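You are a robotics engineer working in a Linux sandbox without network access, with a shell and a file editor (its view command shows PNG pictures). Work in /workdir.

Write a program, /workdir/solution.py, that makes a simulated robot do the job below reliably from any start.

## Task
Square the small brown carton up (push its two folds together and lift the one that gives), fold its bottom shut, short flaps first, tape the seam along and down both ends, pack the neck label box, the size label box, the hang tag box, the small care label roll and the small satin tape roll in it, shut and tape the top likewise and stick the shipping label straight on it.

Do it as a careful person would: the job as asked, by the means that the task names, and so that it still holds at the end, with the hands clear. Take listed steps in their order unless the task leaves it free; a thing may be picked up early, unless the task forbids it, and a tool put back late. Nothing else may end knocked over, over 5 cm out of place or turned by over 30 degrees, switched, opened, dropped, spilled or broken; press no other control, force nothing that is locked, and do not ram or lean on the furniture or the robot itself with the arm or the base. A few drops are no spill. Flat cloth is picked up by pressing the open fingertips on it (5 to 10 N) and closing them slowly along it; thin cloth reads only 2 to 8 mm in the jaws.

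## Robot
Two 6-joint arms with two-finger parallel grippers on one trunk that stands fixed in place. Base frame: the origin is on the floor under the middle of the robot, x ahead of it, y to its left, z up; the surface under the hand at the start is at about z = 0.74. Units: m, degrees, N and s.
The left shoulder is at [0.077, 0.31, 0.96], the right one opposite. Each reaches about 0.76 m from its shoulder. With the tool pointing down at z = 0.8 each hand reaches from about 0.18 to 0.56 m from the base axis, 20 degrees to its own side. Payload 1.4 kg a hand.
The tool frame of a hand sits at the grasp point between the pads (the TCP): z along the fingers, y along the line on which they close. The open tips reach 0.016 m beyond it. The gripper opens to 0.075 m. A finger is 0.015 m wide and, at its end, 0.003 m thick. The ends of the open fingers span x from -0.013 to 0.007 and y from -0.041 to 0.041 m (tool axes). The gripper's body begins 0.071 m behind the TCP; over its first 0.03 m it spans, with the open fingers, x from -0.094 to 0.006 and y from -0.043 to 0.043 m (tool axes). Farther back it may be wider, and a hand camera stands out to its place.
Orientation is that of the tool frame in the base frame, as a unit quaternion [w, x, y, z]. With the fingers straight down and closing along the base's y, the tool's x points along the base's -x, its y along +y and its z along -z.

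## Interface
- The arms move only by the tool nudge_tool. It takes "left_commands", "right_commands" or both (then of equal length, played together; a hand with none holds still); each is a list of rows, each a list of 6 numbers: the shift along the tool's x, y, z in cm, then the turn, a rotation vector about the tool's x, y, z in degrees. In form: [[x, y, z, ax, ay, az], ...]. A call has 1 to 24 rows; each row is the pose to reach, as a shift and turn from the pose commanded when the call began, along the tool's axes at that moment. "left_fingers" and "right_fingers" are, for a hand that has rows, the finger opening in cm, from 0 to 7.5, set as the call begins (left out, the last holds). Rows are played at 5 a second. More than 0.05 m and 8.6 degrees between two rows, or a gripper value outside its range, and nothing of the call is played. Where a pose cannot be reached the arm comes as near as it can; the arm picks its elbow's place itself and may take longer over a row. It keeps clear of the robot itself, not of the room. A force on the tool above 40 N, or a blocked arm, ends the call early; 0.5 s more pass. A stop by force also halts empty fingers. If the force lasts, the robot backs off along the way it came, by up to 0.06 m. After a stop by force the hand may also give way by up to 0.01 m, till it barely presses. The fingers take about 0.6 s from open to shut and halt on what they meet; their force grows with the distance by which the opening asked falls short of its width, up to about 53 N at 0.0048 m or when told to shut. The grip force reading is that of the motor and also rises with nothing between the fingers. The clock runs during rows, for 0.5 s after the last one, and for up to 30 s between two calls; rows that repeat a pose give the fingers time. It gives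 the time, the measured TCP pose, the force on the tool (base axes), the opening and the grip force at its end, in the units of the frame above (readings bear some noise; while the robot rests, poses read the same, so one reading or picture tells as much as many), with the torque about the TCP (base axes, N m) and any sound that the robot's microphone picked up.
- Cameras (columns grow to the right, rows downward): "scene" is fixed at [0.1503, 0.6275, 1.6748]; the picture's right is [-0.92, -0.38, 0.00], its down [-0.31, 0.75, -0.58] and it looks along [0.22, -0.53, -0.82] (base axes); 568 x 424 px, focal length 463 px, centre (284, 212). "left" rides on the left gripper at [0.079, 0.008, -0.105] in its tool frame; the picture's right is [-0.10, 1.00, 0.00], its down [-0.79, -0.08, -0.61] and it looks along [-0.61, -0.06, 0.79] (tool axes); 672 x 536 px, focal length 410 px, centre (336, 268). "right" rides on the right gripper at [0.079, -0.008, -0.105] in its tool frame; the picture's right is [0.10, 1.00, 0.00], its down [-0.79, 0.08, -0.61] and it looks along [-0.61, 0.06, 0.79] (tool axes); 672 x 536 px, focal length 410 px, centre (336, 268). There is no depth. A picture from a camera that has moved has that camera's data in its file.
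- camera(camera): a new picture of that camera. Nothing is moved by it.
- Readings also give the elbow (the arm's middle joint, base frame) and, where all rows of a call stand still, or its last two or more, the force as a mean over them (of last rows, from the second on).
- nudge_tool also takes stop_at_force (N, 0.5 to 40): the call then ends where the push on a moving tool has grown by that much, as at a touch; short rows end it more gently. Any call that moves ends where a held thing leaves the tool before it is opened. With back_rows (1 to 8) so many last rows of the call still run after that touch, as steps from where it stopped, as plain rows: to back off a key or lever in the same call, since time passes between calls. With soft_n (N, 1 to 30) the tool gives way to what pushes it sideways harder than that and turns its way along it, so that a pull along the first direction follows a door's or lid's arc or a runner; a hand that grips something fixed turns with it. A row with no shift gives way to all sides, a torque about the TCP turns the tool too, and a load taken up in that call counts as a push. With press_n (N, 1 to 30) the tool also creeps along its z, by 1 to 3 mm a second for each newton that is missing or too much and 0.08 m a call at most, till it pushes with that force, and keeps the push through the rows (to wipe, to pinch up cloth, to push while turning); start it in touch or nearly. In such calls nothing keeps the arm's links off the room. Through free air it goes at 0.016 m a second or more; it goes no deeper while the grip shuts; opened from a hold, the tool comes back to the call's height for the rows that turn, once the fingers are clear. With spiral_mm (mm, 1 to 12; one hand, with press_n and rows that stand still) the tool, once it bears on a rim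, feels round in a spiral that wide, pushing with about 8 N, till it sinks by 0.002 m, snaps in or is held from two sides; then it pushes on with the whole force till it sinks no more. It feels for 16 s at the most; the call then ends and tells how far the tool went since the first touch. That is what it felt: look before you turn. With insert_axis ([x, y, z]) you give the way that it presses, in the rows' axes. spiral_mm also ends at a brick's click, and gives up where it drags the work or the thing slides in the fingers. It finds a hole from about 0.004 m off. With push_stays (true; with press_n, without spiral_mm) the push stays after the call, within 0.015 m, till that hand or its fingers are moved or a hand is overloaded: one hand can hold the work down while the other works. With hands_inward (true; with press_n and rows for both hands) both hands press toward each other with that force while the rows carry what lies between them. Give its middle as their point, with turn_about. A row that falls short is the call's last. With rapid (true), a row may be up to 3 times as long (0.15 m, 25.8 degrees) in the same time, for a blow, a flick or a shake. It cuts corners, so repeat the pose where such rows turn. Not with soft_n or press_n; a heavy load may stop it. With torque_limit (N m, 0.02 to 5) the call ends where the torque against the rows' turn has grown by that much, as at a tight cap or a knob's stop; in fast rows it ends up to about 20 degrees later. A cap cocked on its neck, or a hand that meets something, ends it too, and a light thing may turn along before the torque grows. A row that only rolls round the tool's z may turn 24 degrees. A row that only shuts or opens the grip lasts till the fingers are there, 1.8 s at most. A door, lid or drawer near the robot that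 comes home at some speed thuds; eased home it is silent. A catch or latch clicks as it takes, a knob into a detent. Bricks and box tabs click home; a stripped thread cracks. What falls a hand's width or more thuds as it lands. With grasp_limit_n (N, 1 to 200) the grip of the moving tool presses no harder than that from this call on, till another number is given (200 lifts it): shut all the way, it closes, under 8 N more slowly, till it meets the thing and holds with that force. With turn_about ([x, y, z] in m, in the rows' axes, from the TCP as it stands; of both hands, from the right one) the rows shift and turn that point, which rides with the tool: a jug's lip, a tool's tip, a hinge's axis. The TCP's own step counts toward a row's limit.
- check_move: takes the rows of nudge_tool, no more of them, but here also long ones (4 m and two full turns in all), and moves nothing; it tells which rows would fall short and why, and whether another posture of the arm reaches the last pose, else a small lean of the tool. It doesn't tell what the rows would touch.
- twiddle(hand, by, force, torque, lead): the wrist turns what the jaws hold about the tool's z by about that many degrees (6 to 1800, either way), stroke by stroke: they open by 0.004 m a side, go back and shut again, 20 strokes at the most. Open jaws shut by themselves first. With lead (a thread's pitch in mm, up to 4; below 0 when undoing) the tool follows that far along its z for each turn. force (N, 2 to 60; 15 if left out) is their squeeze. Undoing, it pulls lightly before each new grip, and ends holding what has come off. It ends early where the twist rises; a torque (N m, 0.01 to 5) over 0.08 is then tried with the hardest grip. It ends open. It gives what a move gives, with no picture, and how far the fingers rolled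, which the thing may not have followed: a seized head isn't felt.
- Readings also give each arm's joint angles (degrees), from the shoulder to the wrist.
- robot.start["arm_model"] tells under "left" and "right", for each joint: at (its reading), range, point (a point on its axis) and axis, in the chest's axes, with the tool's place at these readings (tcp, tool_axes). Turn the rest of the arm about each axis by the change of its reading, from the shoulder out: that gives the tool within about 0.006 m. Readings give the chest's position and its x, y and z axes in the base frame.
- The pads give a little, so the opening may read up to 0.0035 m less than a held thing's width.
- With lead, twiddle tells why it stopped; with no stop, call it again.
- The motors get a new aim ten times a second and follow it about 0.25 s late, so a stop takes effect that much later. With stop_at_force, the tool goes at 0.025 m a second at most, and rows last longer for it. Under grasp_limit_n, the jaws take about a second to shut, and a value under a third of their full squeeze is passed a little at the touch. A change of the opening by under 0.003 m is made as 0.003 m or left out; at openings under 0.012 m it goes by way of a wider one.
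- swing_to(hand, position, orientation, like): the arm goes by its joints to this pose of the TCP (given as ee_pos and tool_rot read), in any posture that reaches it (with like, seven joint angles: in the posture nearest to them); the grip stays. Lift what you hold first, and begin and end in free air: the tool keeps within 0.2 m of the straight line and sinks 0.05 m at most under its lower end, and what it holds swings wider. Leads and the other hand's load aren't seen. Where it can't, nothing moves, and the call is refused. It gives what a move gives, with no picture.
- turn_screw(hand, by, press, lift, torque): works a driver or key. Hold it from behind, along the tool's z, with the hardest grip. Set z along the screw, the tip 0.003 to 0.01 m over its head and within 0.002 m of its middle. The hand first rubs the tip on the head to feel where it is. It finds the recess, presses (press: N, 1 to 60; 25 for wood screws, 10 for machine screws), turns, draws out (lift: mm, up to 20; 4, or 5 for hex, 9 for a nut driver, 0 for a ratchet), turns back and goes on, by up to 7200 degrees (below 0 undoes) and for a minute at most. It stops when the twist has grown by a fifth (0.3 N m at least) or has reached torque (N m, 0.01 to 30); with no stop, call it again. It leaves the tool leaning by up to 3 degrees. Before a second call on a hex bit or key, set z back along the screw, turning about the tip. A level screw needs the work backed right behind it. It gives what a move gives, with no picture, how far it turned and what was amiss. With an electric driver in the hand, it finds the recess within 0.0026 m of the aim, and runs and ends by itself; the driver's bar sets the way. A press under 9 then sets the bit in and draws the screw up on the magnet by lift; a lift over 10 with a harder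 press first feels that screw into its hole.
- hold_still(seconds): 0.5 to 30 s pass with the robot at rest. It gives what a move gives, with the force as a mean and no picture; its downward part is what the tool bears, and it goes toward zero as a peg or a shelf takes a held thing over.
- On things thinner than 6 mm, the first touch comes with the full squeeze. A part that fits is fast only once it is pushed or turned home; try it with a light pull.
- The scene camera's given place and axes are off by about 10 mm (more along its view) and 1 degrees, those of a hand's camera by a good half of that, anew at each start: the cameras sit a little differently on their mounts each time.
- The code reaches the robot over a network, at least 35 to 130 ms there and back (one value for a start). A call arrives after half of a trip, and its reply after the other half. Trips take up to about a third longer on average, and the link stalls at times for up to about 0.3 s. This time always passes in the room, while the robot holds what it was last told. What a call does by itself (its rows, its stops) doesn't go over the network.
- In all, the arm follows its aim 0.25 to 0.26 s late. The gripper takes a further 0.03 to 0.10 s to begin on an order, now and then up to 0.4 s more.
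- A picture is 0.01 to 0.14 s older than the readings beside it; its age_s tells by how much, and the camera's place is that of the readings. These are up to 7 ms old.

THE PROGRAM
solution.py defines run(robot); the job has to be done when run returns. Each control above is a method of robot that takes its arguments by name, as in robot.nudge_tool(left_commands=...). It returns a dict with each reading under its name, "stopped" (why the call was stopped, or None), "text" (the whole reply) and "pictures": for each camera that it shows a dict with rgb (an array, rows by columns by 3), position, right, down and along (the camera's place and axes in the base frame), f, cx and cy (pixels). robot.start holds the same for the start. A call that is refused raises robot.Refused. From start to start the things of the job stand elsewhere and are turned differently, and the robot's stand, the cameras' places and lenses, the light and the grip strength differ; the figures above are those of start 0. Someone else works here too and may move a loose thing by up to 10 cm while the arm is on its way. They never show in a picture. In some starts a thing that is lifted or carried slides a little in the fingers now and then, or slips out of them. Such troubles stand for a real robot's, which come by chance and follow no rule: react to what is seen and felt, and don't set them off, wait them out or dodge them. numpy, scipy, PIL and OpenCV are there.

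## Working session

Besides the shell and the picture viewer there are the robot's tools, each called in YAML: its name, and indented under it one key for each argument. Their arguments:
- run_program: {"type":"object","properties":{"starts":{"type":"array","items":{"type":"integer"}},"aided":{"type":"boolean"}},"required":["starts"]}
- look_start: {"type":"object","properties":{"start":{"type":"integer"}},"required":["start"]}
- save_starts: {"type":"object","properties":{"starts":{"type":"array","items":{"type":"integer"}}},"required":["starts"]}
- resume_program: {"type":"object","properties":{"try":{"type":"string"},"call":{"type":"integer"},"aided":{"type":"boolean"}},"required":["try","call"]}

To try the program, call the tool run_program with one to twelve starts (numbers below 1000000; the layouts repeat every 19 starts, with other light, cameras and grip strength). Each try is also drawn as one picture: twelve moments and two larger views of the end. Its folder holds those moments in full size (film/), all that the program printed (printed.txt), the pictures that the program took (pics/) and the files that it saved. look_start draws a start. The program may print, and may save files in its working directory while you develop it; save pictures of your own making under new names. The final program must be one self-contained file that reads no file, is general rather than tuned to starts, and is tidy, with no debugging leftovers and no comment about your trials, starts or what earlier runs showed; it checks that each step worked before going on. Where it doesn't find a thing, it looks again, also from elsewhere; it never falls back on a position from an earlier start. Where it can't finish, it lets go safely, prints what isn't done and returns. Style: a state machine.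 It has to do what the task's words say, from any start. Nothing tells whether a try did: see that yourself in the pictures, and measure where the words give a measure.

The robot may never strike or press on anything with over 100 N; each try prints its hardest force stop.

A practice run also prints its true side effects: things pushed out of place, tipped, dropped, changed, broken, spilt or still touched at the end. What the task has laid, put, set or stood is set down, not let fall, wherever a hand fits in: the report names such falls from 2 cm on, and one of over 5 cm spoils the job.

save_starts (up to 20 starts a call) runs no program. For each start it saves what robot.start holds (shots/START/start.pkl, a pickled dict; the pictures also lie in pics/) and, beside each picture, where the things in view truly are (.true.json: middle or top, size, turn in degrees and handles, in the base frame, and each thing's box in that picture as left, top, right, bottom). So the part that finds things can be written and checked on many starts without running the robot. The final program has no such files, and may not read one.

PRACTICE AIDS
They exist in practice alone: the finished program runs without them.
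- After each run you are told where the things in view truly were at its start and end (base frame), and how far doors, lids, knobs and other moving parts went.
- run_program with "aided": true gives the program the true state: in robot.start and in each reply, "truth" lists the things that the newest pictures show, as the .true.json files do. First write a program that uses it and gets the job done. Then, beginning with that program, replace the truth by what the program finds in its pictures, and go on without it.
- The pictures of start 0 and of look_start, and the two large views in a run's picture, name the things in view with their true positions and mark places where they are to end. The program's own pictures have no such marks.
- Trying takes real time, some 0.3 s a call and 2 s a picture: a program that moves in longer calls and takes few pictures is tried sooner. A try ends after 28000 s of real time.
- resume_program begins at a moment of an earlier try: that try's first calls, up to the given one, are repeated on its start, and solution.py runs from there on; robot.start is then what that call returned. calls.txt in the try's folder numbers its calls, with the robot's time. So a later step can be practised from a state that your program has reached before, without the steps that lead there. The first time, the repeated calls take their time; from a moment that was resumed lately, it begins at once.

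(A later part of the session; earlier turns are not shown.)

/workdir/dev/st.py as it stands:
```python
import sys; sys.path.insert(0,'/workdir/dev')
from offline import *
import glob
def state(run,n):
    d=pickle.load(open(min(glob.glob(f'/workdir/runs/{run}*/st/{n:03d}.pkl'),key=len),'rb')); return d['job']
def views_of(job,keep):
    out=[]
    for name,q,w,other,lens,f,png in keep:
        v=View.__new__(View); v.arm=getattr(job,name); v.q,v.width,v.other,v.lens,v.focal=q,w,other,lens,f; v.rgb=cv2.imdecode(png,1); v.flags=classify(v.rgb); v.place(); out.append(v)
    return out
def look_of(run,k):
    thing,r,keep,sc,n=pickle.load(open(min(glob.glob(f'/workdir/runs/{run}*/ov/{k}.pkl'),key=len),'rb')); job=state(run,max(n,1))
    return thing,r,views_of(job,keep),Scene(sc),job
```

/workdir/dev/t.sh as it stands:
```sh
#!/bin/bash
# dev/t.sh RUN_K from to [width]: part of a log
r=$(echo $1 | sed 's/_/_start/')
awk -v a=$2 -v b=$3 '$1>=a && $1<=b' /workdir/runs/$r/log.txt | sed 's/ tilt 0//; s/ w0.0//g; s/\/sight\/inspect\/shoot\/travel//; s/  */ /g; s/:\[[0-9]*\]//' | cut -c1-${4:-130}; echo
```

View /workdir/runs/092_start19/film.png

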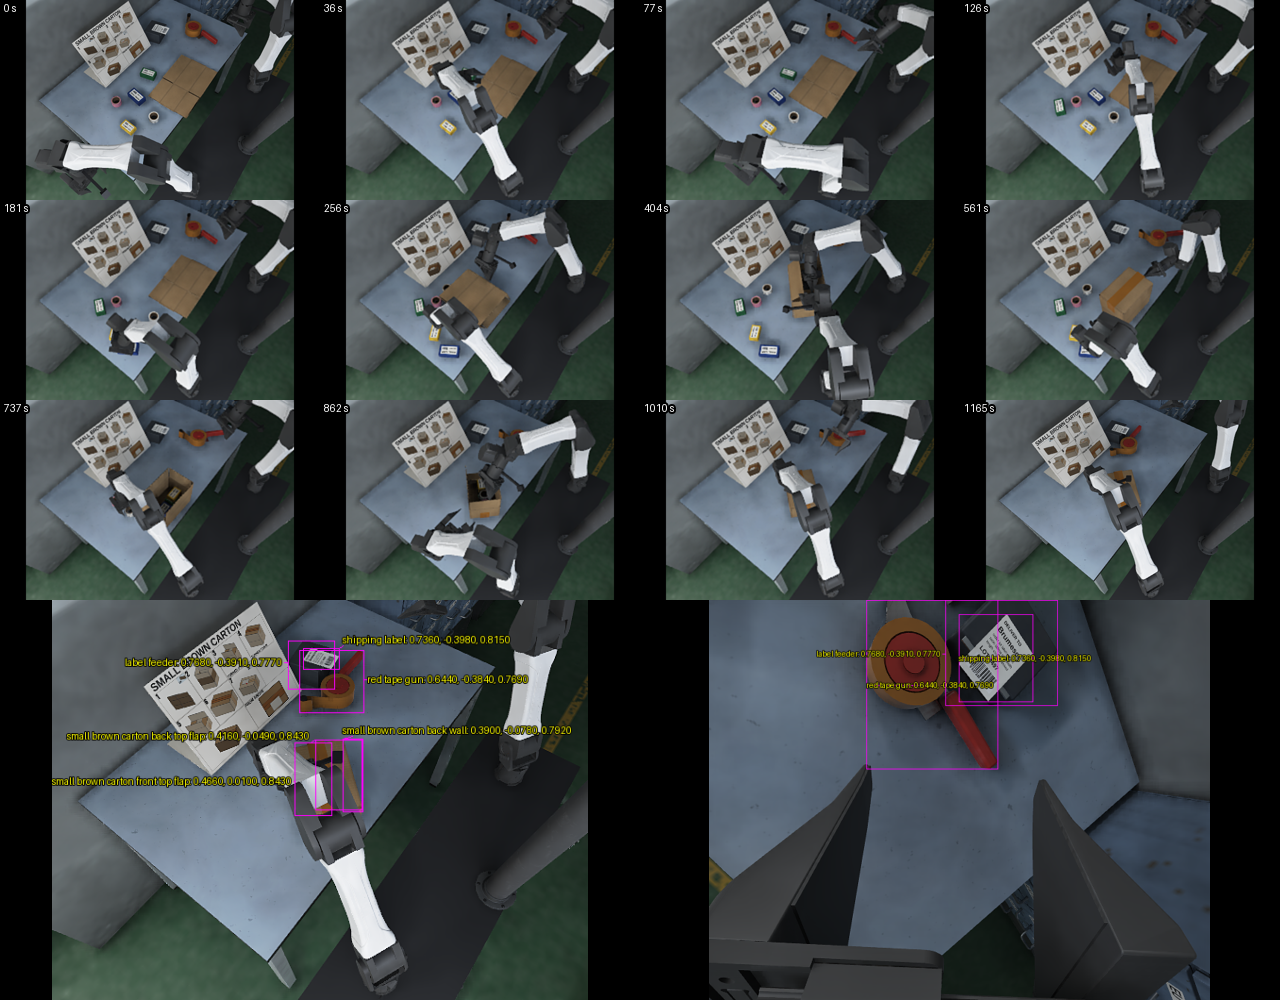

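```bash
cd /workdir && dev/t.sh 092_19 502 600 150
```

```text
502 918 fit q0.95 carton (440,-22) 47.8 upright w91 n87 f92 r90 l90 | err (1,2,-0) 0 tilt 90 l90 b90 f86 W89 r90 [ov64]
502 918 STATE 51 start_tape
503 922 start_tape/look R lag(-1,-1,-2) | err (1,2,-0) 0 tilt 90 l90 b90 f86 W89 r90
504 922 fit q0.88 tape gun (496,-554) 45.6 | [ov65]
505 924 start_tape/approach/travel R lag(-1,3,-3) | err (1,2,-0) 0 tilt 90 l90 b90 f86 W89 r90
506 924 fit q0.79 tape gun (496,-550) 45.9 | err (1,-0) z769 -1 [ov66]
507 926 start_tape/grip R lag(-5,3,-4) F[2, -1, 3] w50.0 | err (1,2,-0) 0 tilt 90 l90 b90 f86 W89 r90
508 930 start_tape/grip R lag(-2,-0,-3) F[8, -8, 6] w22.0 | err (1,2,-0) 0 tilt 90 l90 b90 f86 W89 r90
509 931 start_tape/grip R lag(-1,-1,-3) F[10, -8, 6] w22.0 | err (1,2,-0) 0 tilt 90 l90 b90 f86 W89 r90
511 933 start_tape/take_up R lag(1,-1,-4) F[-1, -2, -8] w22.0 | err (1,2,-0) 0 tilt 90 l90 b90 f86 W89 r90
513 940 start_tape/travel R lag(-0,4,-7) | err (1,2,-0) 0 tilt 90 l90 b90 f86 W89 r90
516 941 gun_shift 0 pic 129
517 943 TEXT heard: rip
517 943 start_tape/<genexpr>/catch_tape/roll R lag(-1,1,-0) F[13, -2, -8] w22.0 | err (1,2,-0) 0 tilt 90 l90 b90 f86 W89 r90
518 945 start_tape/<genexpr>/catch_tape/roll R lag(-0,2,-1) F[2, -5, -10] w22.0 | err (1,2,-0) 0 tilt 90 l90 b90 f86 W89 r90
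518 945 STATE 52 run_tape
519 946 TEXT heard: rip
519 946 run_tape/roll R lag(-1,3,0) F[-2, 0, -9] w22.0 | err (1,2,-0) 0 tilt 90 l90 b90 f86 W89 r90
520 949 TEXT heard: rip, rip
520 949 run_tape/roll R lag(-5,7,-3) F[7, 3, 0] w22.0 | err (1,2,-0) 0 tilt 90 l90 b90 f90 W89 r90
521 950 run_tape/lift L lag(-0,-2,2) F[-2, 0, -2] | err (1,2,-0) 0 tilt 90 l90 b90 f90 W89 r90
522 954 run_tape/travel L lag(-5,0,-6) | err (1,2,-0) 0 tilt 90 l90 W89 f90 b90
523 955 run_tape L lag(-2,-2,4) F[0, 2, 6] | err (1,2,-0) 0 tilt 90 l90 W89 f90 b90
524 956 run_tape L lag(-3,-1,-1) F[-1, 3, 20] | err (1,2,-0) 0 tilt 90 l90 W89 f90 b90
525 961 TEXT heard: rip, rip, rip
525 961 run_tape/roll R lag(2,-3,-4) F[0, -8, 2] w22.0 | err (1,2,-0) 0 tilt 90 l90 W89 f90 b90
526 964 TEXT heard: rip
526 964 run_tape/roll R lag(3,-5,-3) F[-5, 8, -5] w22.0 | err (1,2,-0) 0 tilt 90 l90 W89 f90 b90
527 966 TEXT heard: rip, snap, rip
527 966 run_tape/roll R lag(3,-5,-3) F[-4, -2, 2] w22.0 | err (1,2,-0) 0 tilt 90 l90 W89 f90 b90
528 967 run_tape/roll R lag(-1,-1,3) F[0, -8, 0] w22.0 | err (1,2,-0) 0 tilt 90 l90 W89 f90 b90
529 969 run_tape/lift L lag(-1,-1,3) F[-2, 0, -5] | err (-0,2,-0) 0 tilt 90 l90 W89 f90 b90 r90
530 972 run_tape/travel L lag(2,2,-1) | err (-0,2,-0) 0 tilt 90 W89 l90 f90 b90
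531 979 TEXT heard: snap
532 984 run_tape/put_back/put/travel R lag(-3,-6,2) | err (-0,2,-0) 0 tilt 90 W89 l90
533 985 run_tape/put_back/put R lag(-4,-4,2) F[0, -1, -1] w22.0 | err (-0,2,-0) 0 tilt 90 W89 l90
534 986 run_tape/put_back/put/release R lag(-4,-3,-5) F[-6, 5, 2] w22.0 | err (-0,2,-0) 0 tilt 90 W89 l90
535 987 run_tape/put_back/put/release R lag(-4,-2,-5) F[-4, 2, 2] w45.9 | err (-0,2,-0) 0 tilt 90 W89 l90
536 989 run_tape/put_back/put/lift R lag(-2,-2,-3) F[-2, 0, -4] w45.9 | err (-0,2,-0) 0 tilt 90 W89 l90
536 989 PRINT run_tape: the tape broke on the way
537 990 let_go L lag(-2,2,1) F[1, -1, -3] w14.9 R lag(-2,-0,-0) F[-2, 1, -3] w60.8 | err (-0,2,-0) 0 tilt 90 W89 l90
538 991 let_go/lift L lag(2,4,-1) F[-5, -2, -5] w14.9 | err (-0,2,-0) 0 tilt 90 W89
539 993 let_go/lift R lag(-4,3,-8) F[7, -5, -2] w60.8 | err (-0,2,-0) 0 tilt 90 W89
539 993 STATE 53 review_flaps
540 998 review_flaps/look L lag(-1,0,-3) R lag(-1,0,-0) | err (-0,2,-0) 0 tilt 90 l90 b90 f90 r90 W89
549 1003 fit q0.91 carton (439,-21) 48.4 upright w91 n82 f81 r90 l90 | err (1,1,-0) -0 tilt 90 l90 b90 f90 r90 W89 [ov67]
549 1003 fit q0.54 carton (440,-22) 48.2 upright w91 n7 f34 r0 l0 | err (-0,1,-0) 0 tilt 90 l90 b90 f90 r90 W89 [ov68]
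549 1003 fit q0.56 carton (439,-21) 48.2 upright w91 n1 f34 r60 l60 | err (1,0,-0) 0 tilt 90 l90 b90 f90 r90 W89 [ov69]
549 1003 fit q0.65 carton (439,-21) 48.5 upright w91 n1 f56 r85 l85 | err (0,-0,-0) -0 tilt 90 l90 b90 f90 r90 W89 [ov70]
549 1003 fit q0.84 carton (439,-21) 48.3 upright w91 n71 f57 r85 l85 | err (1,1,-0) -0 tilt 90 l90 b90 f90 r90 W89 [ov71]
549 1003 fit q0.91 carton (439,-21) 48.4 upright w91 n82 f81 r90 l90 | err (1,1,-0) -0 tilt 90 l90 b90 f90 r90 W89 [ov72]
549 1003 STATE 54 hold_down
551 1012 hold_down/travel L lag(0,2,-2) | err (1,1,-0) -0 tilt 90 l90 b90 f90 W89 r90
552 1013 hold_down L lag(-2,1,1) F[0, 1, 4] | err (1,1,-0) -0 tilt 90 l90 b90 f90 W89 r90
553 1014 hold_down L lag(-3,1,-3) F[2, 1, 16] | err (1,1,-0) -0 tilt 90 l90 b90 f90 W89 r90
553 1014 STATE 55 start_tape
554 1018 start_tape/look R lag(-2,-3,-4) | err (1,1,-0) -0 tilt 90 l90 b90 f90 W89 r90
555 1018 fit q0.87 tape gun (492,-557) 45.2 | [ov73]
556 1020 start_tape/approach/travel R lag(-1,2,-5) | err (1,1,-0) -0 tilt 90 l90 b90 f90 W89 r90
557 1020 fit q0.87 tape gun (494,-553) 45.4 | err (-0,-0) z769 -0 [ov74]
558 1022 start_tape/grip R lag(-5,4,-4) F[1, -1, 2] w49.9 | err (1,1,-0) -0 tilt 90 l90 b90 f90 W89 r90
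559 1026 start_tape/grip R lag(-2,1,-5) F[-6, 6, 3] w22.0 | err (1,1,-0) -0 tilt 90 l90 b90 f90 W89 r90
560 1027 start_tape/grip R lag(-2,1,-5) F[-7, 5, 3] w22.0 | err (1,1,-0) -0 tilt 90 l90 b90 f90 W89 r90
562 1028 start_tape/take_up R lag(1,1,-5) F[-1, 0, -8] w22.0 | err (1,1,-0) -0 tilt 90 l90 b90 f90 W89 r90
564 1035 start_tape/travel R lag(1,2,-6) | err (1,1,-0) -0 tilt 90 l90 b90 f90 W89 r90
567 1036 gun_shift 0 pic 139
568 1038 TEXT heard: rip
568 1038 start_tape/<genexpr>/catch_tape/roll R lag(-1,2,1) F[13, -4, -6] w22.0 | err (1,1,-0) -0 tilt 90 l90 b90 f90 W89 r90
569 1040 start_tape/<genexpr>/catch_tape/roll R lag(-1,2,-0) F[4, -4, -10] w22.0 | err (1,1,-0) -0 tilt 90 l90 b90 f90 W89 r90
569 1040 STATE 56 run_tape
570 1041 TEXT heard: rip
570 1041 run_tape/roll R lag(-1,4,-3) F[-1, -1, -10] w22.0 | err (1,1,-0) -0 tilt 90 l90 b90 f90 W89 r90
571 1044 TEXT heard: rip, rip
571 1044 run_tape/roll R lag(-6,7,-5) F[8, 1, 0] w22.0 | err (1,1,-0) -0 tilt 90 l90 b90 f90 W89 r90
572 1045 run_tape/lift L lag(2,-2,4) F[-1, 0, -4] | err (1,1,-0) -0 tilt 90 l90 b90 f90 W89 r90
573 1049 run_tape/travel L lag(-5,0,-5) | err (1,1,-0) -0 tilt 90 l90 W89 f90 b90
574 1050 run_tape L lag(-2,-2,4) F[0, 2, 6] | err (1,1,-0) -0 tilt 90 l90 W89 f90 b90
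575 1052 run_tape L lag(-3,-1,-2) F[-2, 3, 20] | err (1,1,-0) -0 tilt 90 l90 W89 f90 b90
576 1057 TEXT heard: rip, rip, rip
576 1057 run_tape/roll R lag(1,-3,-5) F[0, -7, 2] w22.0 | err (1,1,-0) -0 tilt 90 l90 W89 f90 b90
577 1059 TEXT heard: rip
577 1059 run_tape/roll R lag(5,-7,-3) F[-4, 8, -5] w22.0 | err (2,1,-0) -0 tilt 90 l90 W89 f90 b90
578 1061 TEXT heard: rip, snap, rip
578 1061 run_tape/roll R lag(4,-7,-7) F[-3, -3, 0] w22.0 | err (2,1,-0) -0 tilt 90 l90 W89 f90 b90
579 1062 run_tape/roll R lag(-1,-0,2) F[0, -7, 0] w22.0 | err (2,1,-0) -0 tilt 90 l90 W89 f90 b90
580 1064 run_tape/lift L lag(-2,-2,-0) F[-1, 0, -5] | err (1,1,-0) -0 tilt 90 l90 W89 f90 b90 r90
581 1067 run_tape/travel L lag(1,3,-2) | err (1,1,-0) -0 tilt 90 W89 l90 f90 b90
582 1074 TEXT heard: snap
583 1077 TEXT stopped in row 12 (right hand): the held thing left the tool; the commanded pose is now the measured one
585 1079 run_tape/put_back/put/travel R lag(0,0,0) | err (1,1,-0) -0 tilt 90 r90 W89 l90
585 1079 PRINT run_tape: a move was stopped (stopped in row 12 (right hand): the held thing left the tool; the commanded pose is now the measured one)
586 1080 let_go L lag(0,0,0) F[0, -1, 0] w14.9 R lag(0,0,0) F[2, 0, 1] w14.9 | err (1,1,-0) -0 tilt 90 r90 W89 l90
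587 1082 let_go/lift L lag(3,1,0) F[-4, -4, -5] w14.9 | err (1,1,-0) -0 tilt 90 r90 W89
588 1083 let_go/lift R lag(2,-0,-6) F[-6, 1, -1] w14.9 | err (1,1,-0) -0 tilt 90 r90 W89 l90
588 1083 STATE 57 review_flaps
589 1088 review_flaps/look L lag(-1,-0,-1) R lag(0,1,-0) | err (1,1,-0) -0 tilt 90 l90 b90 f90 W89 r90
591 1088 fit q0.95 carton (439,-22) 48.4 upright w91 n82 f80 r90 l90 | err (1,1,-0) -0 tilt 90 l90 b90 f90 W89 r90 [ov75]
591 1088 fit q0.25 carton (442,-21) 49.0 upright w90 n-2 f2 r0 l0 | err (-2,0,-0) -1 tilt 90 l90 b90 f90 W89 r90 [ov76]
591 1088 fit q0.68 carton (438,-22) 48.3 upright w91 n21 f4 r60 l60 | err (2,1,-0) -0 tilt 90 l90 b90 f90 W89 r90 [ov77]
591 1088 fit q0.76 carton (438,-22) 48.4 upright w91 n21 f41 r85 l85 | err (2,1,-0) -0 tilt 90 l90 b90 f90 W89 r90 [ov78]
591 1088 fit q0.86 carton (439,-21) 48.4 upright w91 n82 f46 r85 l85 | err (1,0,-0) -0 tilt 90 l90 b90 f90 W89 r90 [ov79]
591 1088 fit q0.95 carton (439,-22) 48.4 upright w91 n82 f80 r90 l90 | err (1,1,-0) -0 tilt 90 l90 b90 f90 W89 r90 [ov80]
591 1088 STATE 58 hold_down
593 1097 hold_down/travel L lag(-2,2,-2) | err (1,1,-0) -0 tilt 90 l90 b90 f90 W89 r90
594 1098 hold_down L lag(-3,-0,1) F[2, 1, 4] | err (1,1,-0) -0 tilt 90 l90 b90 f90 W89 r90
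595 1100 hold_down L lag(-2,1,-3) F[2, 1, 16] | err (1,1,-0) -0 tilt 90 l90 b90 f90 W89 r90
595 1100 STATE 59 start_tape
596 1103 start_tape/look R lag(-2,-1,-5) | err (1,1,-0) -0 tilt 90 l90 b90 f90 W89 r90
597 1103 fit q0.27 tape gun (645,-447) 93.8 | [ov81]
597 1103 find q0.83 tape gun (641,-386) 93.9 | [ov82]
597 1103 PRINT start_tape: the right hand cannot reach a pose
598 1105 let_go L lag(2,-5,3) F[-1, 1, 5] w14.9 R lag(-1,-2,-4) F[-8, 6, -2] w75.1 | err (1,2,-0) -0 tilt 90 l90 b90 f90 W89 r90
599 1106 let_go/lift L lag(2,-3,3) F[0, 0, -4] w14.9 | err (1,2,-0) -0 tilt 90 l90 b90 f90 W89 r90
600 1107 let_go/lift R lag(2,-2,-0) F[-10, 7, -5] w75.1 | err (1,2,-0) -0 tilt 90 l90 b90 f90 W89 r90
600 1107 STATE 60 review_flaps
```

```bash
cd /workdir && cat src/i_handling.py
```

```text
# ------------------------------------------------------------------------------ how the hands take the carton

DRAG_SPOTS = {'left': [(x, y) for y in (0.06, 0.0) for x in (-0.03, -0.08, 0.03, 0.09)],
              'right': [(x, y) for y in (-0.19, -0.14) for x in (0.0, -0.06, 0.05, 0.1)]}
AJAR, OVERBEND, SPRUNG, HANGING, SHUT = 6, 110, 55, 44, 64
GAUGE = 0.014


def drag_poses(arm, blanks, spot, turn):
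    """The fingertips on one spot of the flat carton, as it passes through these places."""
    points = [blank.over(*spot, 0.009) for blank in blanks]
    return [tip_at(down(arm.bearing(point) + turn, 14 * cos(turn), -14 * sin(turn)), point) for point in points]


def fence_pose(tube, wall):
    """The left fingertips against the left fold of the lying tube; the hand leans off the rising wall."""
    lean = np.interp(wall, (20, 60, 100), (-24, -30, -52))
    return tip_at(down(tube.yaw, 0, lean), tube.over(0, LENGTH / 2 + 0.003, 0.003))


def arc_pose(tube, wall):
    """The right hand at the right fold, which rises on an arc.

    A flat carton gives only to a push at the very height of its crease. The leading fingertip is there
    when the other finger stands on the table. A tube that is a little open takes the side of the finger.
    """
    rise = CARD + WIDTH * sin(wall)
    lean, low = (24, 0) if tube.wall < AJAR else (np.interp(wall, (7, 30, 130), (-8, 0, 30)), min(rise, 0.012))
    R = down(tube.yaw, 0, lean)
    return tip_at(R, tube.over(0, -LENGTH / 2 - WIDTH * cos(wall), rise - low) - R @ EY * (GAUGE / 2 + 0.003))


def squeeze(arm, tube, wall):
    """The push along the line between the two folds that bends the creases at this angle of the walls."""
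    force = np.interp(wall, (7, 14, 25, 35, 50, 70, 100), (21, 16, 11, 8, 5.5, 4, 3))
    if arm.side > 0:
        return tube.toward(-EY) * force * cos(0.4 * wall) - EZ * min(wall / 30, 1.5)
    return tube.toward((0, cos(0.4 * wall), -sin(0.4 * wall))) * force


def righting_poses(tube, stood, slant):
    """The way in to the upper bottom flap of the lying tube, and the swing that stands it up."""
    def hand(pitch, yaw, point):
        return tip_at(rot_z(yaw) @ rot(EY, pitch) @ rot_z(slant) @ axes(EX, -EY), point)

    start = tube.over(-0.097, -WIDTH * cos(tube.wall), 1.5 * CARD + WIDTH * sin(tube.wall))
    end = stood.at(*stood.across / 2)
    entry = [hand(35, tube.yaw, start + tube.toward(d)) for d in ((-0.06, 0, 0.04), (-0.035, -0.01, 0), ZERO)]
    swing = [hand(35, tube.yaw, start + EZ * 0.045)]
    for pitch, height in ((42, 0.24), (60, 0.275), (80, 0.265), (93, 0.245), (93, 0.222)):
        share = np.interp(pitch, (35, 80), (0, 1))
        x, y, _ = start + (end - start) * share
        swing.append(hand(pitch, tube.yaw + (stood.yaw - tube.yaw) * share, vec(x, y, TABLE + height)))
    return entry, swing


def pinch_pose(arm, carton, lift=0.0):
    """The fingers about the standing short flap on the arm's side."""
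    point = carton.at(0, arm.side * (LENGTH + CARD) / 2, SHORT_HINGE + FLAP - 0.028 + lift)
    return tip_at(down(carton.yaw + carton.wall - 90, 35), point)


def passing(start, end, step=0.015, turn=4.0):
    """The states through which a carton passes, the last one included."""
    def state(carton):
        return vec(carton.x, carton.y, carton.yaw, carton.yaw + carton.wall)

    return [replace(end.placed(values), wall=values[3] - values[2])
            for values in steps(state(start), state(end), vec(step, step, turn, turn))]


def sheared(stood):
    """The standing tube pushed past square, to the stop of its folds, so that it then stays square."""
    return replace(stood, x=stood.x + 0.027, y=stood.y + 0.01, yaw=stood.yaw - 33, wall=138.0)


@dataclass(frozen=True)
class Fold:
    """Folds a flap by pressing the slanted edge of the shut fingers down on its free edge.

    The push is nearly vertical, so it pins the carton rather than shoving it. Lean, pitch and force are
    given at the flap angles KNOTS; bias is the share of the force that goes along the flap's edge, and
    overlap is how far the fingertips lie in from that edge in the end.
    """
    flap: str
    along: float
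    leans: tuple
    pitches: tuple
    forces: tuple
    bias: float = 0.0
    overlap: float = 0.021
    KNOTS, TILTS = (0, 17, 45, 58, 80, 92), (16, 18, 18, 16, 6, 0)

    @property
    def short(self):
        return self.flap in ('left', 'right')

    def normal(self, angle):
        return FLAPS[self.flap] * cos(angle) + EZ * sin(angle)

    def point(self, angle, out):
        """A point on the outside of the flap, that far from its hinge."""
        o = FLAPS[self.flap]
        span, hinge, way = (LENGTH, SHORT_HINGE, EX) if self.short else (WIDTH, LONG_HINGE, EY)
        return (o * (span + CARD) / 2 + EZ * hinge + way * self.along
                + self.normal(angle + 90) * out + self.normal(angle) * 0.002)

    def pose(self, carton, angle):
        o = FLAPS[self.flap]
        lean, pitch = (np.interp(angle, self.KNOTS, values) for values in (self.leans, self.pitches))
        R = rot(-EY if self.short else -EX, pitch) @ axes(o * sin(lean) - EZ * cos(lean), o)
        lower = -np.sign(R[2, 1]) * min(1, pitch / 10)
        slant = vec(-0.677, 0.13 * lower, -0.736)
        rise, run = R @ slant @ EZ, -R @ slant @ o
        overlap = np.interp(angle, (45, 75), (0.021, self.overlap))
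        flush, out = 90 - azimuth((run, rise)), FLAP - overlap * math.hypot(run, rise)
        touch = self.point(min(angle, flush), FLAP) + self.point(max(angle, flush), out) - self.point(flush, out)
        return carton.frame @ pose(R, touch - R @ (vec(-0.003, 0.003 * lower, 0.017) + overlap * slant))

    def push(self, carton, angle):
        tilt, force = (np.interp(angle, self.KNOTS, values) for values in (self.TILTS, self.forces))
        way = -FLAPS[self.flap] * sin(tilt) - EZ * cos(tilt) + (EX if self.short else EY) * self.bias
        return carton.toward(way) * force

    def press(self, arm, carton, start, end):
        angles = steps(start, end, 6.5)
        return arm.along([self.pose(carton, a) for a in angles], [self.push(carton, a) for a in angles])


RIGHT_FOLD = Fold('right', -0.01, (26,) * 6, (24, 22, 18.5, 17, 14.5, 12.5), (2.5, 6.5, 4.8, 4, 3.5, 3.5), -0.12)
LEFT_FOLD = Fold('left', -0.023, (30, 30, 30, 30, 34, 37), (18, 15, 9.5, 7, 3, 3), (2.5, 6.5, 4.8, 4, 6, 6), 0, 0.015)
BRIDGE = Fold('left', -0.017, (31,) * 6, (6,) * 6, (3.5,) * 6, 0, 0.015)
FAR_FOLD = Fold('far', 0.084, (13, 13, 10, 5, -3, -5), (47, 48, 55, 60, 61, 60), (3, 9.5, 6.8, 6, 6.2, 7))
NEAR_FOLD = Fold('near', 0.055, (21, 21, 21, 22, 31, 35.5), (25, 25, 21, 18, 12, 12), (3, 10, 6.8, 6.6, 7.4, 8.4))


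def pin_pose(carton):
    """The right fingertips on the far flap, to keep it shut while the near one is folded."""
    return tip_at(down(carton.yaw, 38, 30), carton.at(0.035, -0.085, LID))


def cage_pose(arm, carton, out=0.0, up=0.0):
    """The half open fingers about a corner of the shut carton; the two hands take opposite corners."""
    pitch, inset = (22, 0.013) if arm.side > 0 else (31, 0.011)
    corner = vec(-WIDTH / 2 - CARD, LENGTH / 2 + CARD, 0) + unit(EX - EY) * (inset - out)
    point = carton.at(*corner * arm.side + EZ * (LID - 0.019 + up))
    return tip_at(rot(rot_z(arm.bearing(point)) @ -EY, pitch) @ down(carton.yaw - 45), point)


SPIT_GRIP, SPIT_CLEAR, SPIT_DOWN, SPIT_ROLL = 0.105, 0.15, 0.074, 165


def spit_pose(arm, carton, height, roll, out=0.0):
    """The shut fingertips on an end wall, by which the hands roll the carton over as on a spit."""
    z = -arm.side * EY * cos(15) + (EX * sin(55) - EZ * cos(55)) * sin(15)
    R = rot_z(carton.yaw) @ axes(z, rot(EY, roll - 60) @ -EZ)
    return tip_at(R, carton.over(0, arm.side * (LENGTH / 2 + CARD + out), height))


# ------------------------------------------------------------------- how they take the gun, goods and label

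HOVER = 0.045
TURNING_GRIP = pose(rot(EY, -12) @ np.diag([-1.0, 1, -1]), (-0.085, -0.019, -0.003))
TAPING_GRIP = pose(np.diag([1.0, -1, -1]), (-0.037, -0.019, -0.005))
ROLLER = vec(0.1415, -0.0505, 0)
GUN_LOAD, GUN_SAG, HANDLE = (0.45, vec(0.062, -0.01, 0)), vec(0.002, 0.002, 0.007), 0.022
GUN_BALLS = np.array([(*apply(inverse(TAPING_GRIP), ball[:3]), ball[3]) for ball in (
    *((0.038 + 0.03 * cos(a), 0.008 + 0.03 * sin(a), 0, 0.03) for a in range(0, 360, 60)),
    *((*ROLLER[:2], z, 0.014) for z in (-0.015, 0.015)), (0.12, -0.03, 0, 0.028),
    *((x, -0.019, 0, 0.02) for x in (-0.14, -0.11, -0.08, -0.05)))])

# The roller's way: its place along the seam and over the top, the gun's lean, and the push along and up.
TAPE_START = np.array([(-0.16, 0, -10, 0, 0), (-0.14, -0.04, -10, 0, 0), (-0.1255, -0.04, -10, 1, 0.5)])
TAPE_CATCH = np.array([(-0.1255, -0.04, -10, 5, 0.5), (-0.1255, -0.028, -10, 5, 1)])
TAPE_RISE = np.array([TAPE_CATCH[-1], (-0.1255, -0.004, -8, 3.5, 0), (-0.1255, 0.016, -5, 0, 0),
                      (-0.106, 0.02, 0, 0, 0), (-0.104, 0.012, 0, 0, -5), (-0.03, 0.012, 5, 1, -5)])
TAPE_FALL = np.array([TAPE_RISE[-1], (0.025, 0.012, 20, 0, -5), (0.07, 0.012, 59, 0, -5), (0.1, 0.012, 59, 0, -5),
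                      (0.112, 0.012, 59, 0, -3), (0.13, 0.004, 59, 0, 0), (0.13, -0.012, 59, 0, 0),
                      (0.1255, -0.012, 59, -5.4, -1.2), (0.1255, -0.05, 59, -5.4, -0.7)])
TAPE_CUT = np.array([TAPE_FALL[-1], (0.1255, -0.05, 59, 0, 0), (0.14, -0.05, 59, 0, 0)])


def taping_pose(carton, along, over, lean):
    R = np.column_stack([(0, -sin(lean), -cos(lean)), (0, -cos(lean), sin(lean)), -EX])
    return shifted(carton.frame @ pose(R, vec(0, along, LID + over) - R @ ROLLER) @ TAPING_GRIP, GUN_SAG)


def rolling(arm, carton, way, step):
    rows = [row for a, b in zip(way, way[1:]) for row in steps(a, b, vec(step, step, 5, 9, 9))]
    poses = [taping_pose(carton, *row[:3]) for row in rows]
    forces = [carton.toward((0, *row[3:])) for row in rows]
    lever = apply(inverse(TAPING_GRIP), ROLLER)
    return arm.along(poses, [np.r_[force, np.cross(T[:3, :3] @ lever, force)] for T, force in zip(poses, forces)])


ANCHOR_PUSH = -16 * EZ


def anchor_poses(carton):
    """Ways for the left hand to pin the carton beside the seam while the gun rolls down the left end."""
    return [tip_at(down(carton.yaw + yaw, pitch) @ rot_z(roll), carton.at(0.06, 0.091, LID))
            for yaw in (-112, -120, -104, -127) for pitch in (57, 64, 50) for roll in (-30, -15, -45, 0)]


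@dataclass(frozen=True)
class Grasp:
    """A hand about a good, across its width; the fingers point along its x, that far beyond its middle.

    A hand that comes askew turns the good into line as it shuts.
    """
    arm: Arm
    good: Good
    pitch: float
    offset: float = 0.0
    skew: float = 0.0

    @property
    def opening(self):
        return OPEN if self.skew else min(OPEN, self.good.size[1] + 0.022)

    def aligned(self, good):
        x, y, _ = good.over(self.offset, 0, 0) - rot_z(good.yaw + self.skew) @ EX * self.offset
        return good.placed((x, y, good.yaw + self.skew))

    def pose(self, good):
        point = good.at(self.offset + 0.007 * math.tan(rad(max(self.pitch, 0))), 0, good.size[2] - 0.016)
        return tip_at(down(good.yaw, self.pitch), point)

    def reach(self, good=None):
        T = self.pose(good or self.aligned(self.good))
        return Reach(self.arm, [T, raised(T, 0.03)], self.opening, gap=0.006)


@dataclass(frozen=True)
class Berth:
    """A good's place on the carton's middle line: how far right of its middle and how far above its floor."""
    along: float
    layer: float
    pitch: float
    offset: float

    def holding(self, good, carton):
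        x, y, z = carton.over(0, -self.along, 2 * CARD + 0.0005 + self.layer)
        return replace(good, x=x, y=y, yaw=carton.yaw - 90, base=z)


BERTHS = {'neck label box': Berth(0.058, 0, 46, 0.018), 'size label box': Berth(0.069, 0.034, 46, 0.007),
          'hang tag box': Berth(-0.044, 0, -3, 0.031), 'care label roll': Berth(-0.004, 0.036, 3, 0),
          'satin tape roll': Berth(-0.066, 0.036, -7, 0)}


def threaded(arm, start, width, held, carton):
    """Poses from inside the carton up past its standing flaps, each as clear of them as reach allows."""
    changes = np.array(list(itertools.product(np.linspace(-1, 1, 5), (-1, 0, 1), np.linspace(-1, 1, 5), (-1, 0, 1))))
    ahead, aside, boxes, poses = carton.toward(EY), carton.toward(EX), carton.boxes()[:8], [start]
    shifts = changes[:, :2] @ (0.01 * ahead, 0.004 * aside) + EZ * 0.018
    turns = turned(changes[:, 2:] @ (5 * aside, 2 * ahead))
    while poses[-1][2, 3] < TABLE + 0.235:
        R, p = turns @ poses[-1][:3, :3], poses[-1][:3, 3] + shifts
        Q, room = arm.solve(R, p)
        gaps = box_gaps(*arm.balls(Q, width, held), boxes).min(1)
        merit = (np.minimum(gaps, 0.016) / 0.003 + np.minimum(room, 12) / 2
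                 + np.minimum(arm.solve(R, p + EZ * 0.04)[1], 12) / 8 - 0.1 * (changes ** 2).sum(1))
        poses.append(pose(R[np.argmax(merit)], p[np.argmax(merit)]))
    return poses


LABEL_FREE, LABEL_ACROSS = 0.083, 0.038


@dataclass(frozen=True)
class LabelHold:
    """The right hand pinching the label's end, turned by slant in its plane, with the camera to one side.

    The label slopes down from the fingers, by one angle as it is peeled off and by another as it is laid.
    """
    slant: float
    side: int
    peel: float
    lay: float

    def pose(self, yaw, slope, point):
        return tip_at(rot_z(yaw) @ rot(EY, slope) @ rot_z(self.slant) @ axes(EX, EY * self.side), point)

    def peeling(self, label):
        """The way in to the overhanging end of the label, and the way off the feeder with it."""
        T = self.pose(label.yaw, self.peel, label.at(0.05 - LABEL_FREE, 0, 0))
        return [shifted(T, EZ * up - T[:3, 2] * back) for back, up in ((0.035, 0), (0, 0), (0.02, 0.02), (0.03, 0.07))]

    def laying(self, carton):
        """The way down till the free end lies on the far flap, and the way out once the fingers are open."""
        point = carton.at(LABEL_ACROSS, 0.05 - LABEL_FREE * cos(self.lay), LID + LABEL_FREE * sin(self.lay))
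        T, back = self.pose(carton.yaw + 90, self.lay, point), rot_z(carton.yaw + self.slant / 2) @ -EY
        return [shifted(T, EZ * up + back * out) for out, up in ((0, 0.04), (0, -0.008), (0.038, 0), (0.06, 0.04))]

    def balls(self):
        T = inverse(self.pose(0, 0, ZERO))
        return np.array([(*apply(T, vec(x, y, 0)), 0.015) for x in (0.025, 0.05, 0.075) for y in (-0.022, 0.022)])


def stuck_label(carton):
    x, y, z = carton.at(LABEL_ACROSS, 0, LID)
    return Label(x, y, carton.yaw + 90, z)


def dab_pose(carton, along, across=0.0):
    return tip_at(down(carton.yaw - 90, 40), carton.at(LABEL_ACROSS + across, along, LID))
```

```bash
cd /workdir && cat dev/tape.py; python dev/tape.py 092; cat dev/tails.py
```

```text
"python dev/tape.py RUN: per taping, lags in the carton's frame (across, along, up) after each roll, and the carton's error"
import sys,glob,re,numpy as np
for f in sorted(glob.glob(f'/workdir/runs/{sys.argv[1]}*/log.txt')):
    yaw=45; out=[]; 
    def flush():
        global out
        if out: print(f.split('/')[3][4:],*out); out=[]
    for l in open(f):
        m=re.search(r'fit q\S+ carton \(\S+\) (\S+) (\w)',l)
        if m: yaw=np.radians(float(m[1])); st=m[2]
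        if 'gun_shift' in l: flush(); out.append(l.split()[0]+st+' s'+l.split()[3])
        m=re.search(r'/roll\S* R lag\((\S+)\).*?(err \(\S+\) \S+|$)',l)
        if m:
            v=np.array(m[1].split(','),float); c,s=np.cos(yaw),np.sin(yaw)
            out.append('%.0f,%.0f,%.0f'%(c*v[0]+s*v[1],-s*v[0]+c*v[1],v[2])); e=m[2]
            if len(out) in (4,8): out[-1]+='['+e[5:].replace(')','')+']'
        if 'PRINT' in l and out: out.append(l.split(':')[-1].strip()[:28])
    flush()
start1 244i s0 1,1,-0 1,1,-3 1,2,-0[-5,-1,-1 -0] 1,6,-4 -0,-4,-6 1,-4,1 -0,-3,2[-6,-3,-1 -0] -0,-1,4 the held thing left the tool the satin tape roll is not w
start1 551u s12 0,0,-2 0,0,-1 1,1,1[-4,0,-0 1] 0,6,-0 -0,-6,-3 -3,-1,0 -2,-1,-2[-3,0,-0 1] 0,-0,5
start19 256i s0 0,3,0 1,2,-2 1,4,-3[-2,1,-1 1] 1,6,-6 -1,-5,-5 -0,-7,-4 -0,-7,-2[-1,-1,-1 1] -0,0,2 the held thing left the tool the hang tag box is not wher
start19 516u s0 0,1,-0 1,1,-1 2,3,0[1,2,-0 0] 2,8,-3 -1,-3,-4 -2,-6,-3 -2,-6,-3[1,2,-0 0] -1,0,3 the tape broke on the way
start19 567u s0 1,2,1 1,2,-0 2,3,-3[1,1,-0 -0] 1,9,-5 -2,-3,-5 -2,-8,-3 -3,-8,-7[2,1,-0 -0] -1,1,2 the held thing left the tool the right hand cannot reach  the right hand cannot reach  the right hand cannot reach  the right hand cannot reach 
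start25 231i s0 -0,-1,-0 -0,-1,-2 2,3,1[1,3,-1 -1] 1,9,-8 -2,-3,-8 -1,-8,-6 -1,-9,-2[6,-1,-1 1] -1,0,3
start25 463u s0 2,1,2 1,1,3 2,4,0[-0,3,-0 -0] 0,8,-5 -1,-2,-5 -1,-3,-3 -2,-3,-3[-0,3,-0 -0] 0,1,5
start26 206i s0 1,1,1 0,1,-3 2,3,-2[2,4,-1 1] 2,8,-7 -1,-5,-8 -0,-3,1 0,-5,-0[3,2,-1 1] -0,0,3
start26 421u s0 2,1,-1 2,1,-3 1,3,-3[0,2,-0 0] 1,9,-7 -1,-4,-8 -1,-3,-2 -1,-3,-4[0,2,-0 0] 1,1,5
start31 198i s0 2,1,-1 1,1,-4 1,3,1[-2,1,-1 -0] 2,6,-5 -3,-3,-6 -2,-6,-1 -1,-5,-4[-3,-1,-1 -0] -1,1,3
start31 392u s4 1,1,-2 -0,1,-3 1,6,-1[-2,-2,-0 -1] 1,6,-4 0,-3,-4 -2,-6,-4 -2,-6,-7[-2,-2,-0 -1] -1,-1,4
start33 184i s0 3,4,-0 2,3,-3 1,3,-0[-0,2,-1 0] 0,7,-5 0,-5,-7 1,-2,5 -0,-3,-2[5,-3,-1 2] 1,-2,1
start33 390u s0 0,1,3 1,1,-0 2,3,-3[1,2,-0 1] 1,6,-4 -1,-4,-6 -1,-3,1 -1,-3,-4[1,2,-0 1] 0,0,3
start34 217i s0 2,1,-3 1,1,-5 4,1,-3[1,3,-1 0] 1,6,-5 -1,-3,-8 1,-1,6 -1,-1,4[-0,0,-1 1] -2,-1,1 the hang tag box did not go  the hang tag box did not go 
start34 449u s0 3,1,0 2,2,-1 1,4,-2[-0,1,-0 0] 3,9,-0 -2,-4,-5 -1,1,7 -1,2,-1[1,1,-0 0] -1,2,4
start35 219i s0 3,4,0 3,4,-5 0,1,-2[-1,1,-1 0] 1,8,-8 -2,-4,-11 -1,-5,2 -1,-6,-2[4,-3,-1 2] 0,0,2
start35 421u s0 1,1,-4 3,3,-0 4,6,-3[2,-1,-0 0] 2,8,-6 -0,-3,-7 -1,-5,-2 -1,-4,-6[2,-1,-0 0] 1,-1,4
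start36 211i s0 2,3,-1 2,3,-4 0,3,-1[1,4,-1 0] 1,8,-4 -0,-3,-10 -0,-1,6 -0,-1,0[5,0,-1 1] -1,-1,3
start36 423u s0 1,2,-2 1,1,-0 2,4,-4[1,2,-0 -0] 2,8,-6 -1,-4,-7 -2,-3,-1 -1,-2,-3[1,1,-0 -0] 0,0,2
start37 217i s0 1,1,3 1,1,-2 1,1,-1[-1,-2,-1 -0] 1,6,-6 -1,-3,-10 1,-2,7 0,-5,-2[12,-6,-1 4] 1,-1,4
start37 410u s0 1,-0,1 3,1,3 2,3,-3[0,-1,-0 0] 2,7,-6 -2,-3,-9 -1,-3,-1 -2,-2,-3[0,-1,-0 0] 0,1,6
"python dev/tails.py RUNGLOB: rectified pictures of each tape check -> tmp/m.png, data -> tmp/tails.pkl"
import sys; sys.path.insert(0,'/workdir/dev')
from st import *
import json,re,os
from PIL import Image
def view_of(run,n,job):
    f=sorted(glob.glob(f'{run}/pics/*_left.png')+glob.glob(f'{run}/pics/*_right.png')+glob.glob(f'{run}/pics/*_scene.png')); f=[x for x in f if not os.path.basename(x).startswith('000')][n-1]
    pic=json.load(open(f[:-3]+'json')); pic['rgb']=np.array(Image.open(f).convert('RGB')); arm=job.left if 'left' in f else job.right
    pic.setdefault('f',arm.focal); raw=Arm(arm.name); arm.q=raw.postures(camera_pose(pic)@inverse(arm.lens))[0][0]; arm.width=OPEN
    other=job.rig.other(arm); other.q=other.joints(other.rest)[0]; v=View(pic,arm,other); v.clear=hand_mask(arm,OPEN)==0; return v
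def checks(pat):
    for run in sorted(glob.glob(f'/workdir/runs/{pat}*')):
        for l in open(run+'/log.txt'):
            w=l.split()
            if len(w)>4 and w[2]=='STATE': n,name,k=int(w[3]),w[4],0
            if len(w)>4 and w[2]=='share':
                job=state(os.path.basename(run),n+1) if os.path.exists(f'{run}/st/{n+1:03d}.pkl') else None
                if job: yield os.path.basename(run),name,k,w[3],int(w[5]),job,view_of(run,int(w[5]),job)
                k+=1
def rectified(v,c,kind,res=0.001):
    if kind=='seam': X,Y=np.meshgrid(np.arange(-.08,.08,res),np.arange(0.12,0.0,-res)*v.arm.side); P=np.stack([X,Y,0*X+LID],-1)
    else: X,Z=np.meshgrid(np.arange(-.08,.08,res),np.arange(LID+0.02,LID-.1,-res)); P=np.stack([X,0*X+v.arm.side*(LENGTH/2+CARD),Z],-1)
    px=v.pixels(apply(c.frame,P)).astype(np.float32); return cv2.remap(v.rgb,px[...,0],px[...,1],cv2.INTER_LINEAR)
if __name__=='__main__':
    ims=[];data=[]
    for pat in sys.argv[1:]:
      for run,name,k,res,n,job,v in checks(pat):
        c=job.carton; kind='end' if name=='check_tape' and k%2 else 'seam'
        if name=='review_turn': c=c.turned_over() if c.stance=='upright' else c
        im=rectified(v,c,kind); data.append((run,name,kind,res,n,c,v,im))
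        if kind=='end':
            im=(255*(im/255)**0.7).astype(np.uint8); cv2.putText(im,f'{run[:3]}_{run[9:]}:{n} {v.arm.name[0]} {res[0]}',(2,112),0,.4,(255,255,0)); im[20+28,:8]=255; im[20+45,:8]=255; ims.append(im)
    pickle.dump(data,open('/workdir/tmp/tails.pkl','wb'))
    while len(ims)%8: ims.append(0*ims[0])
    cv2.imwrite('/workdir/tmp/m.png',np.vstack([np.hstack(ims[i:i+8]) for i in range(0,len(ims),8)])[:,:,::-1])
```

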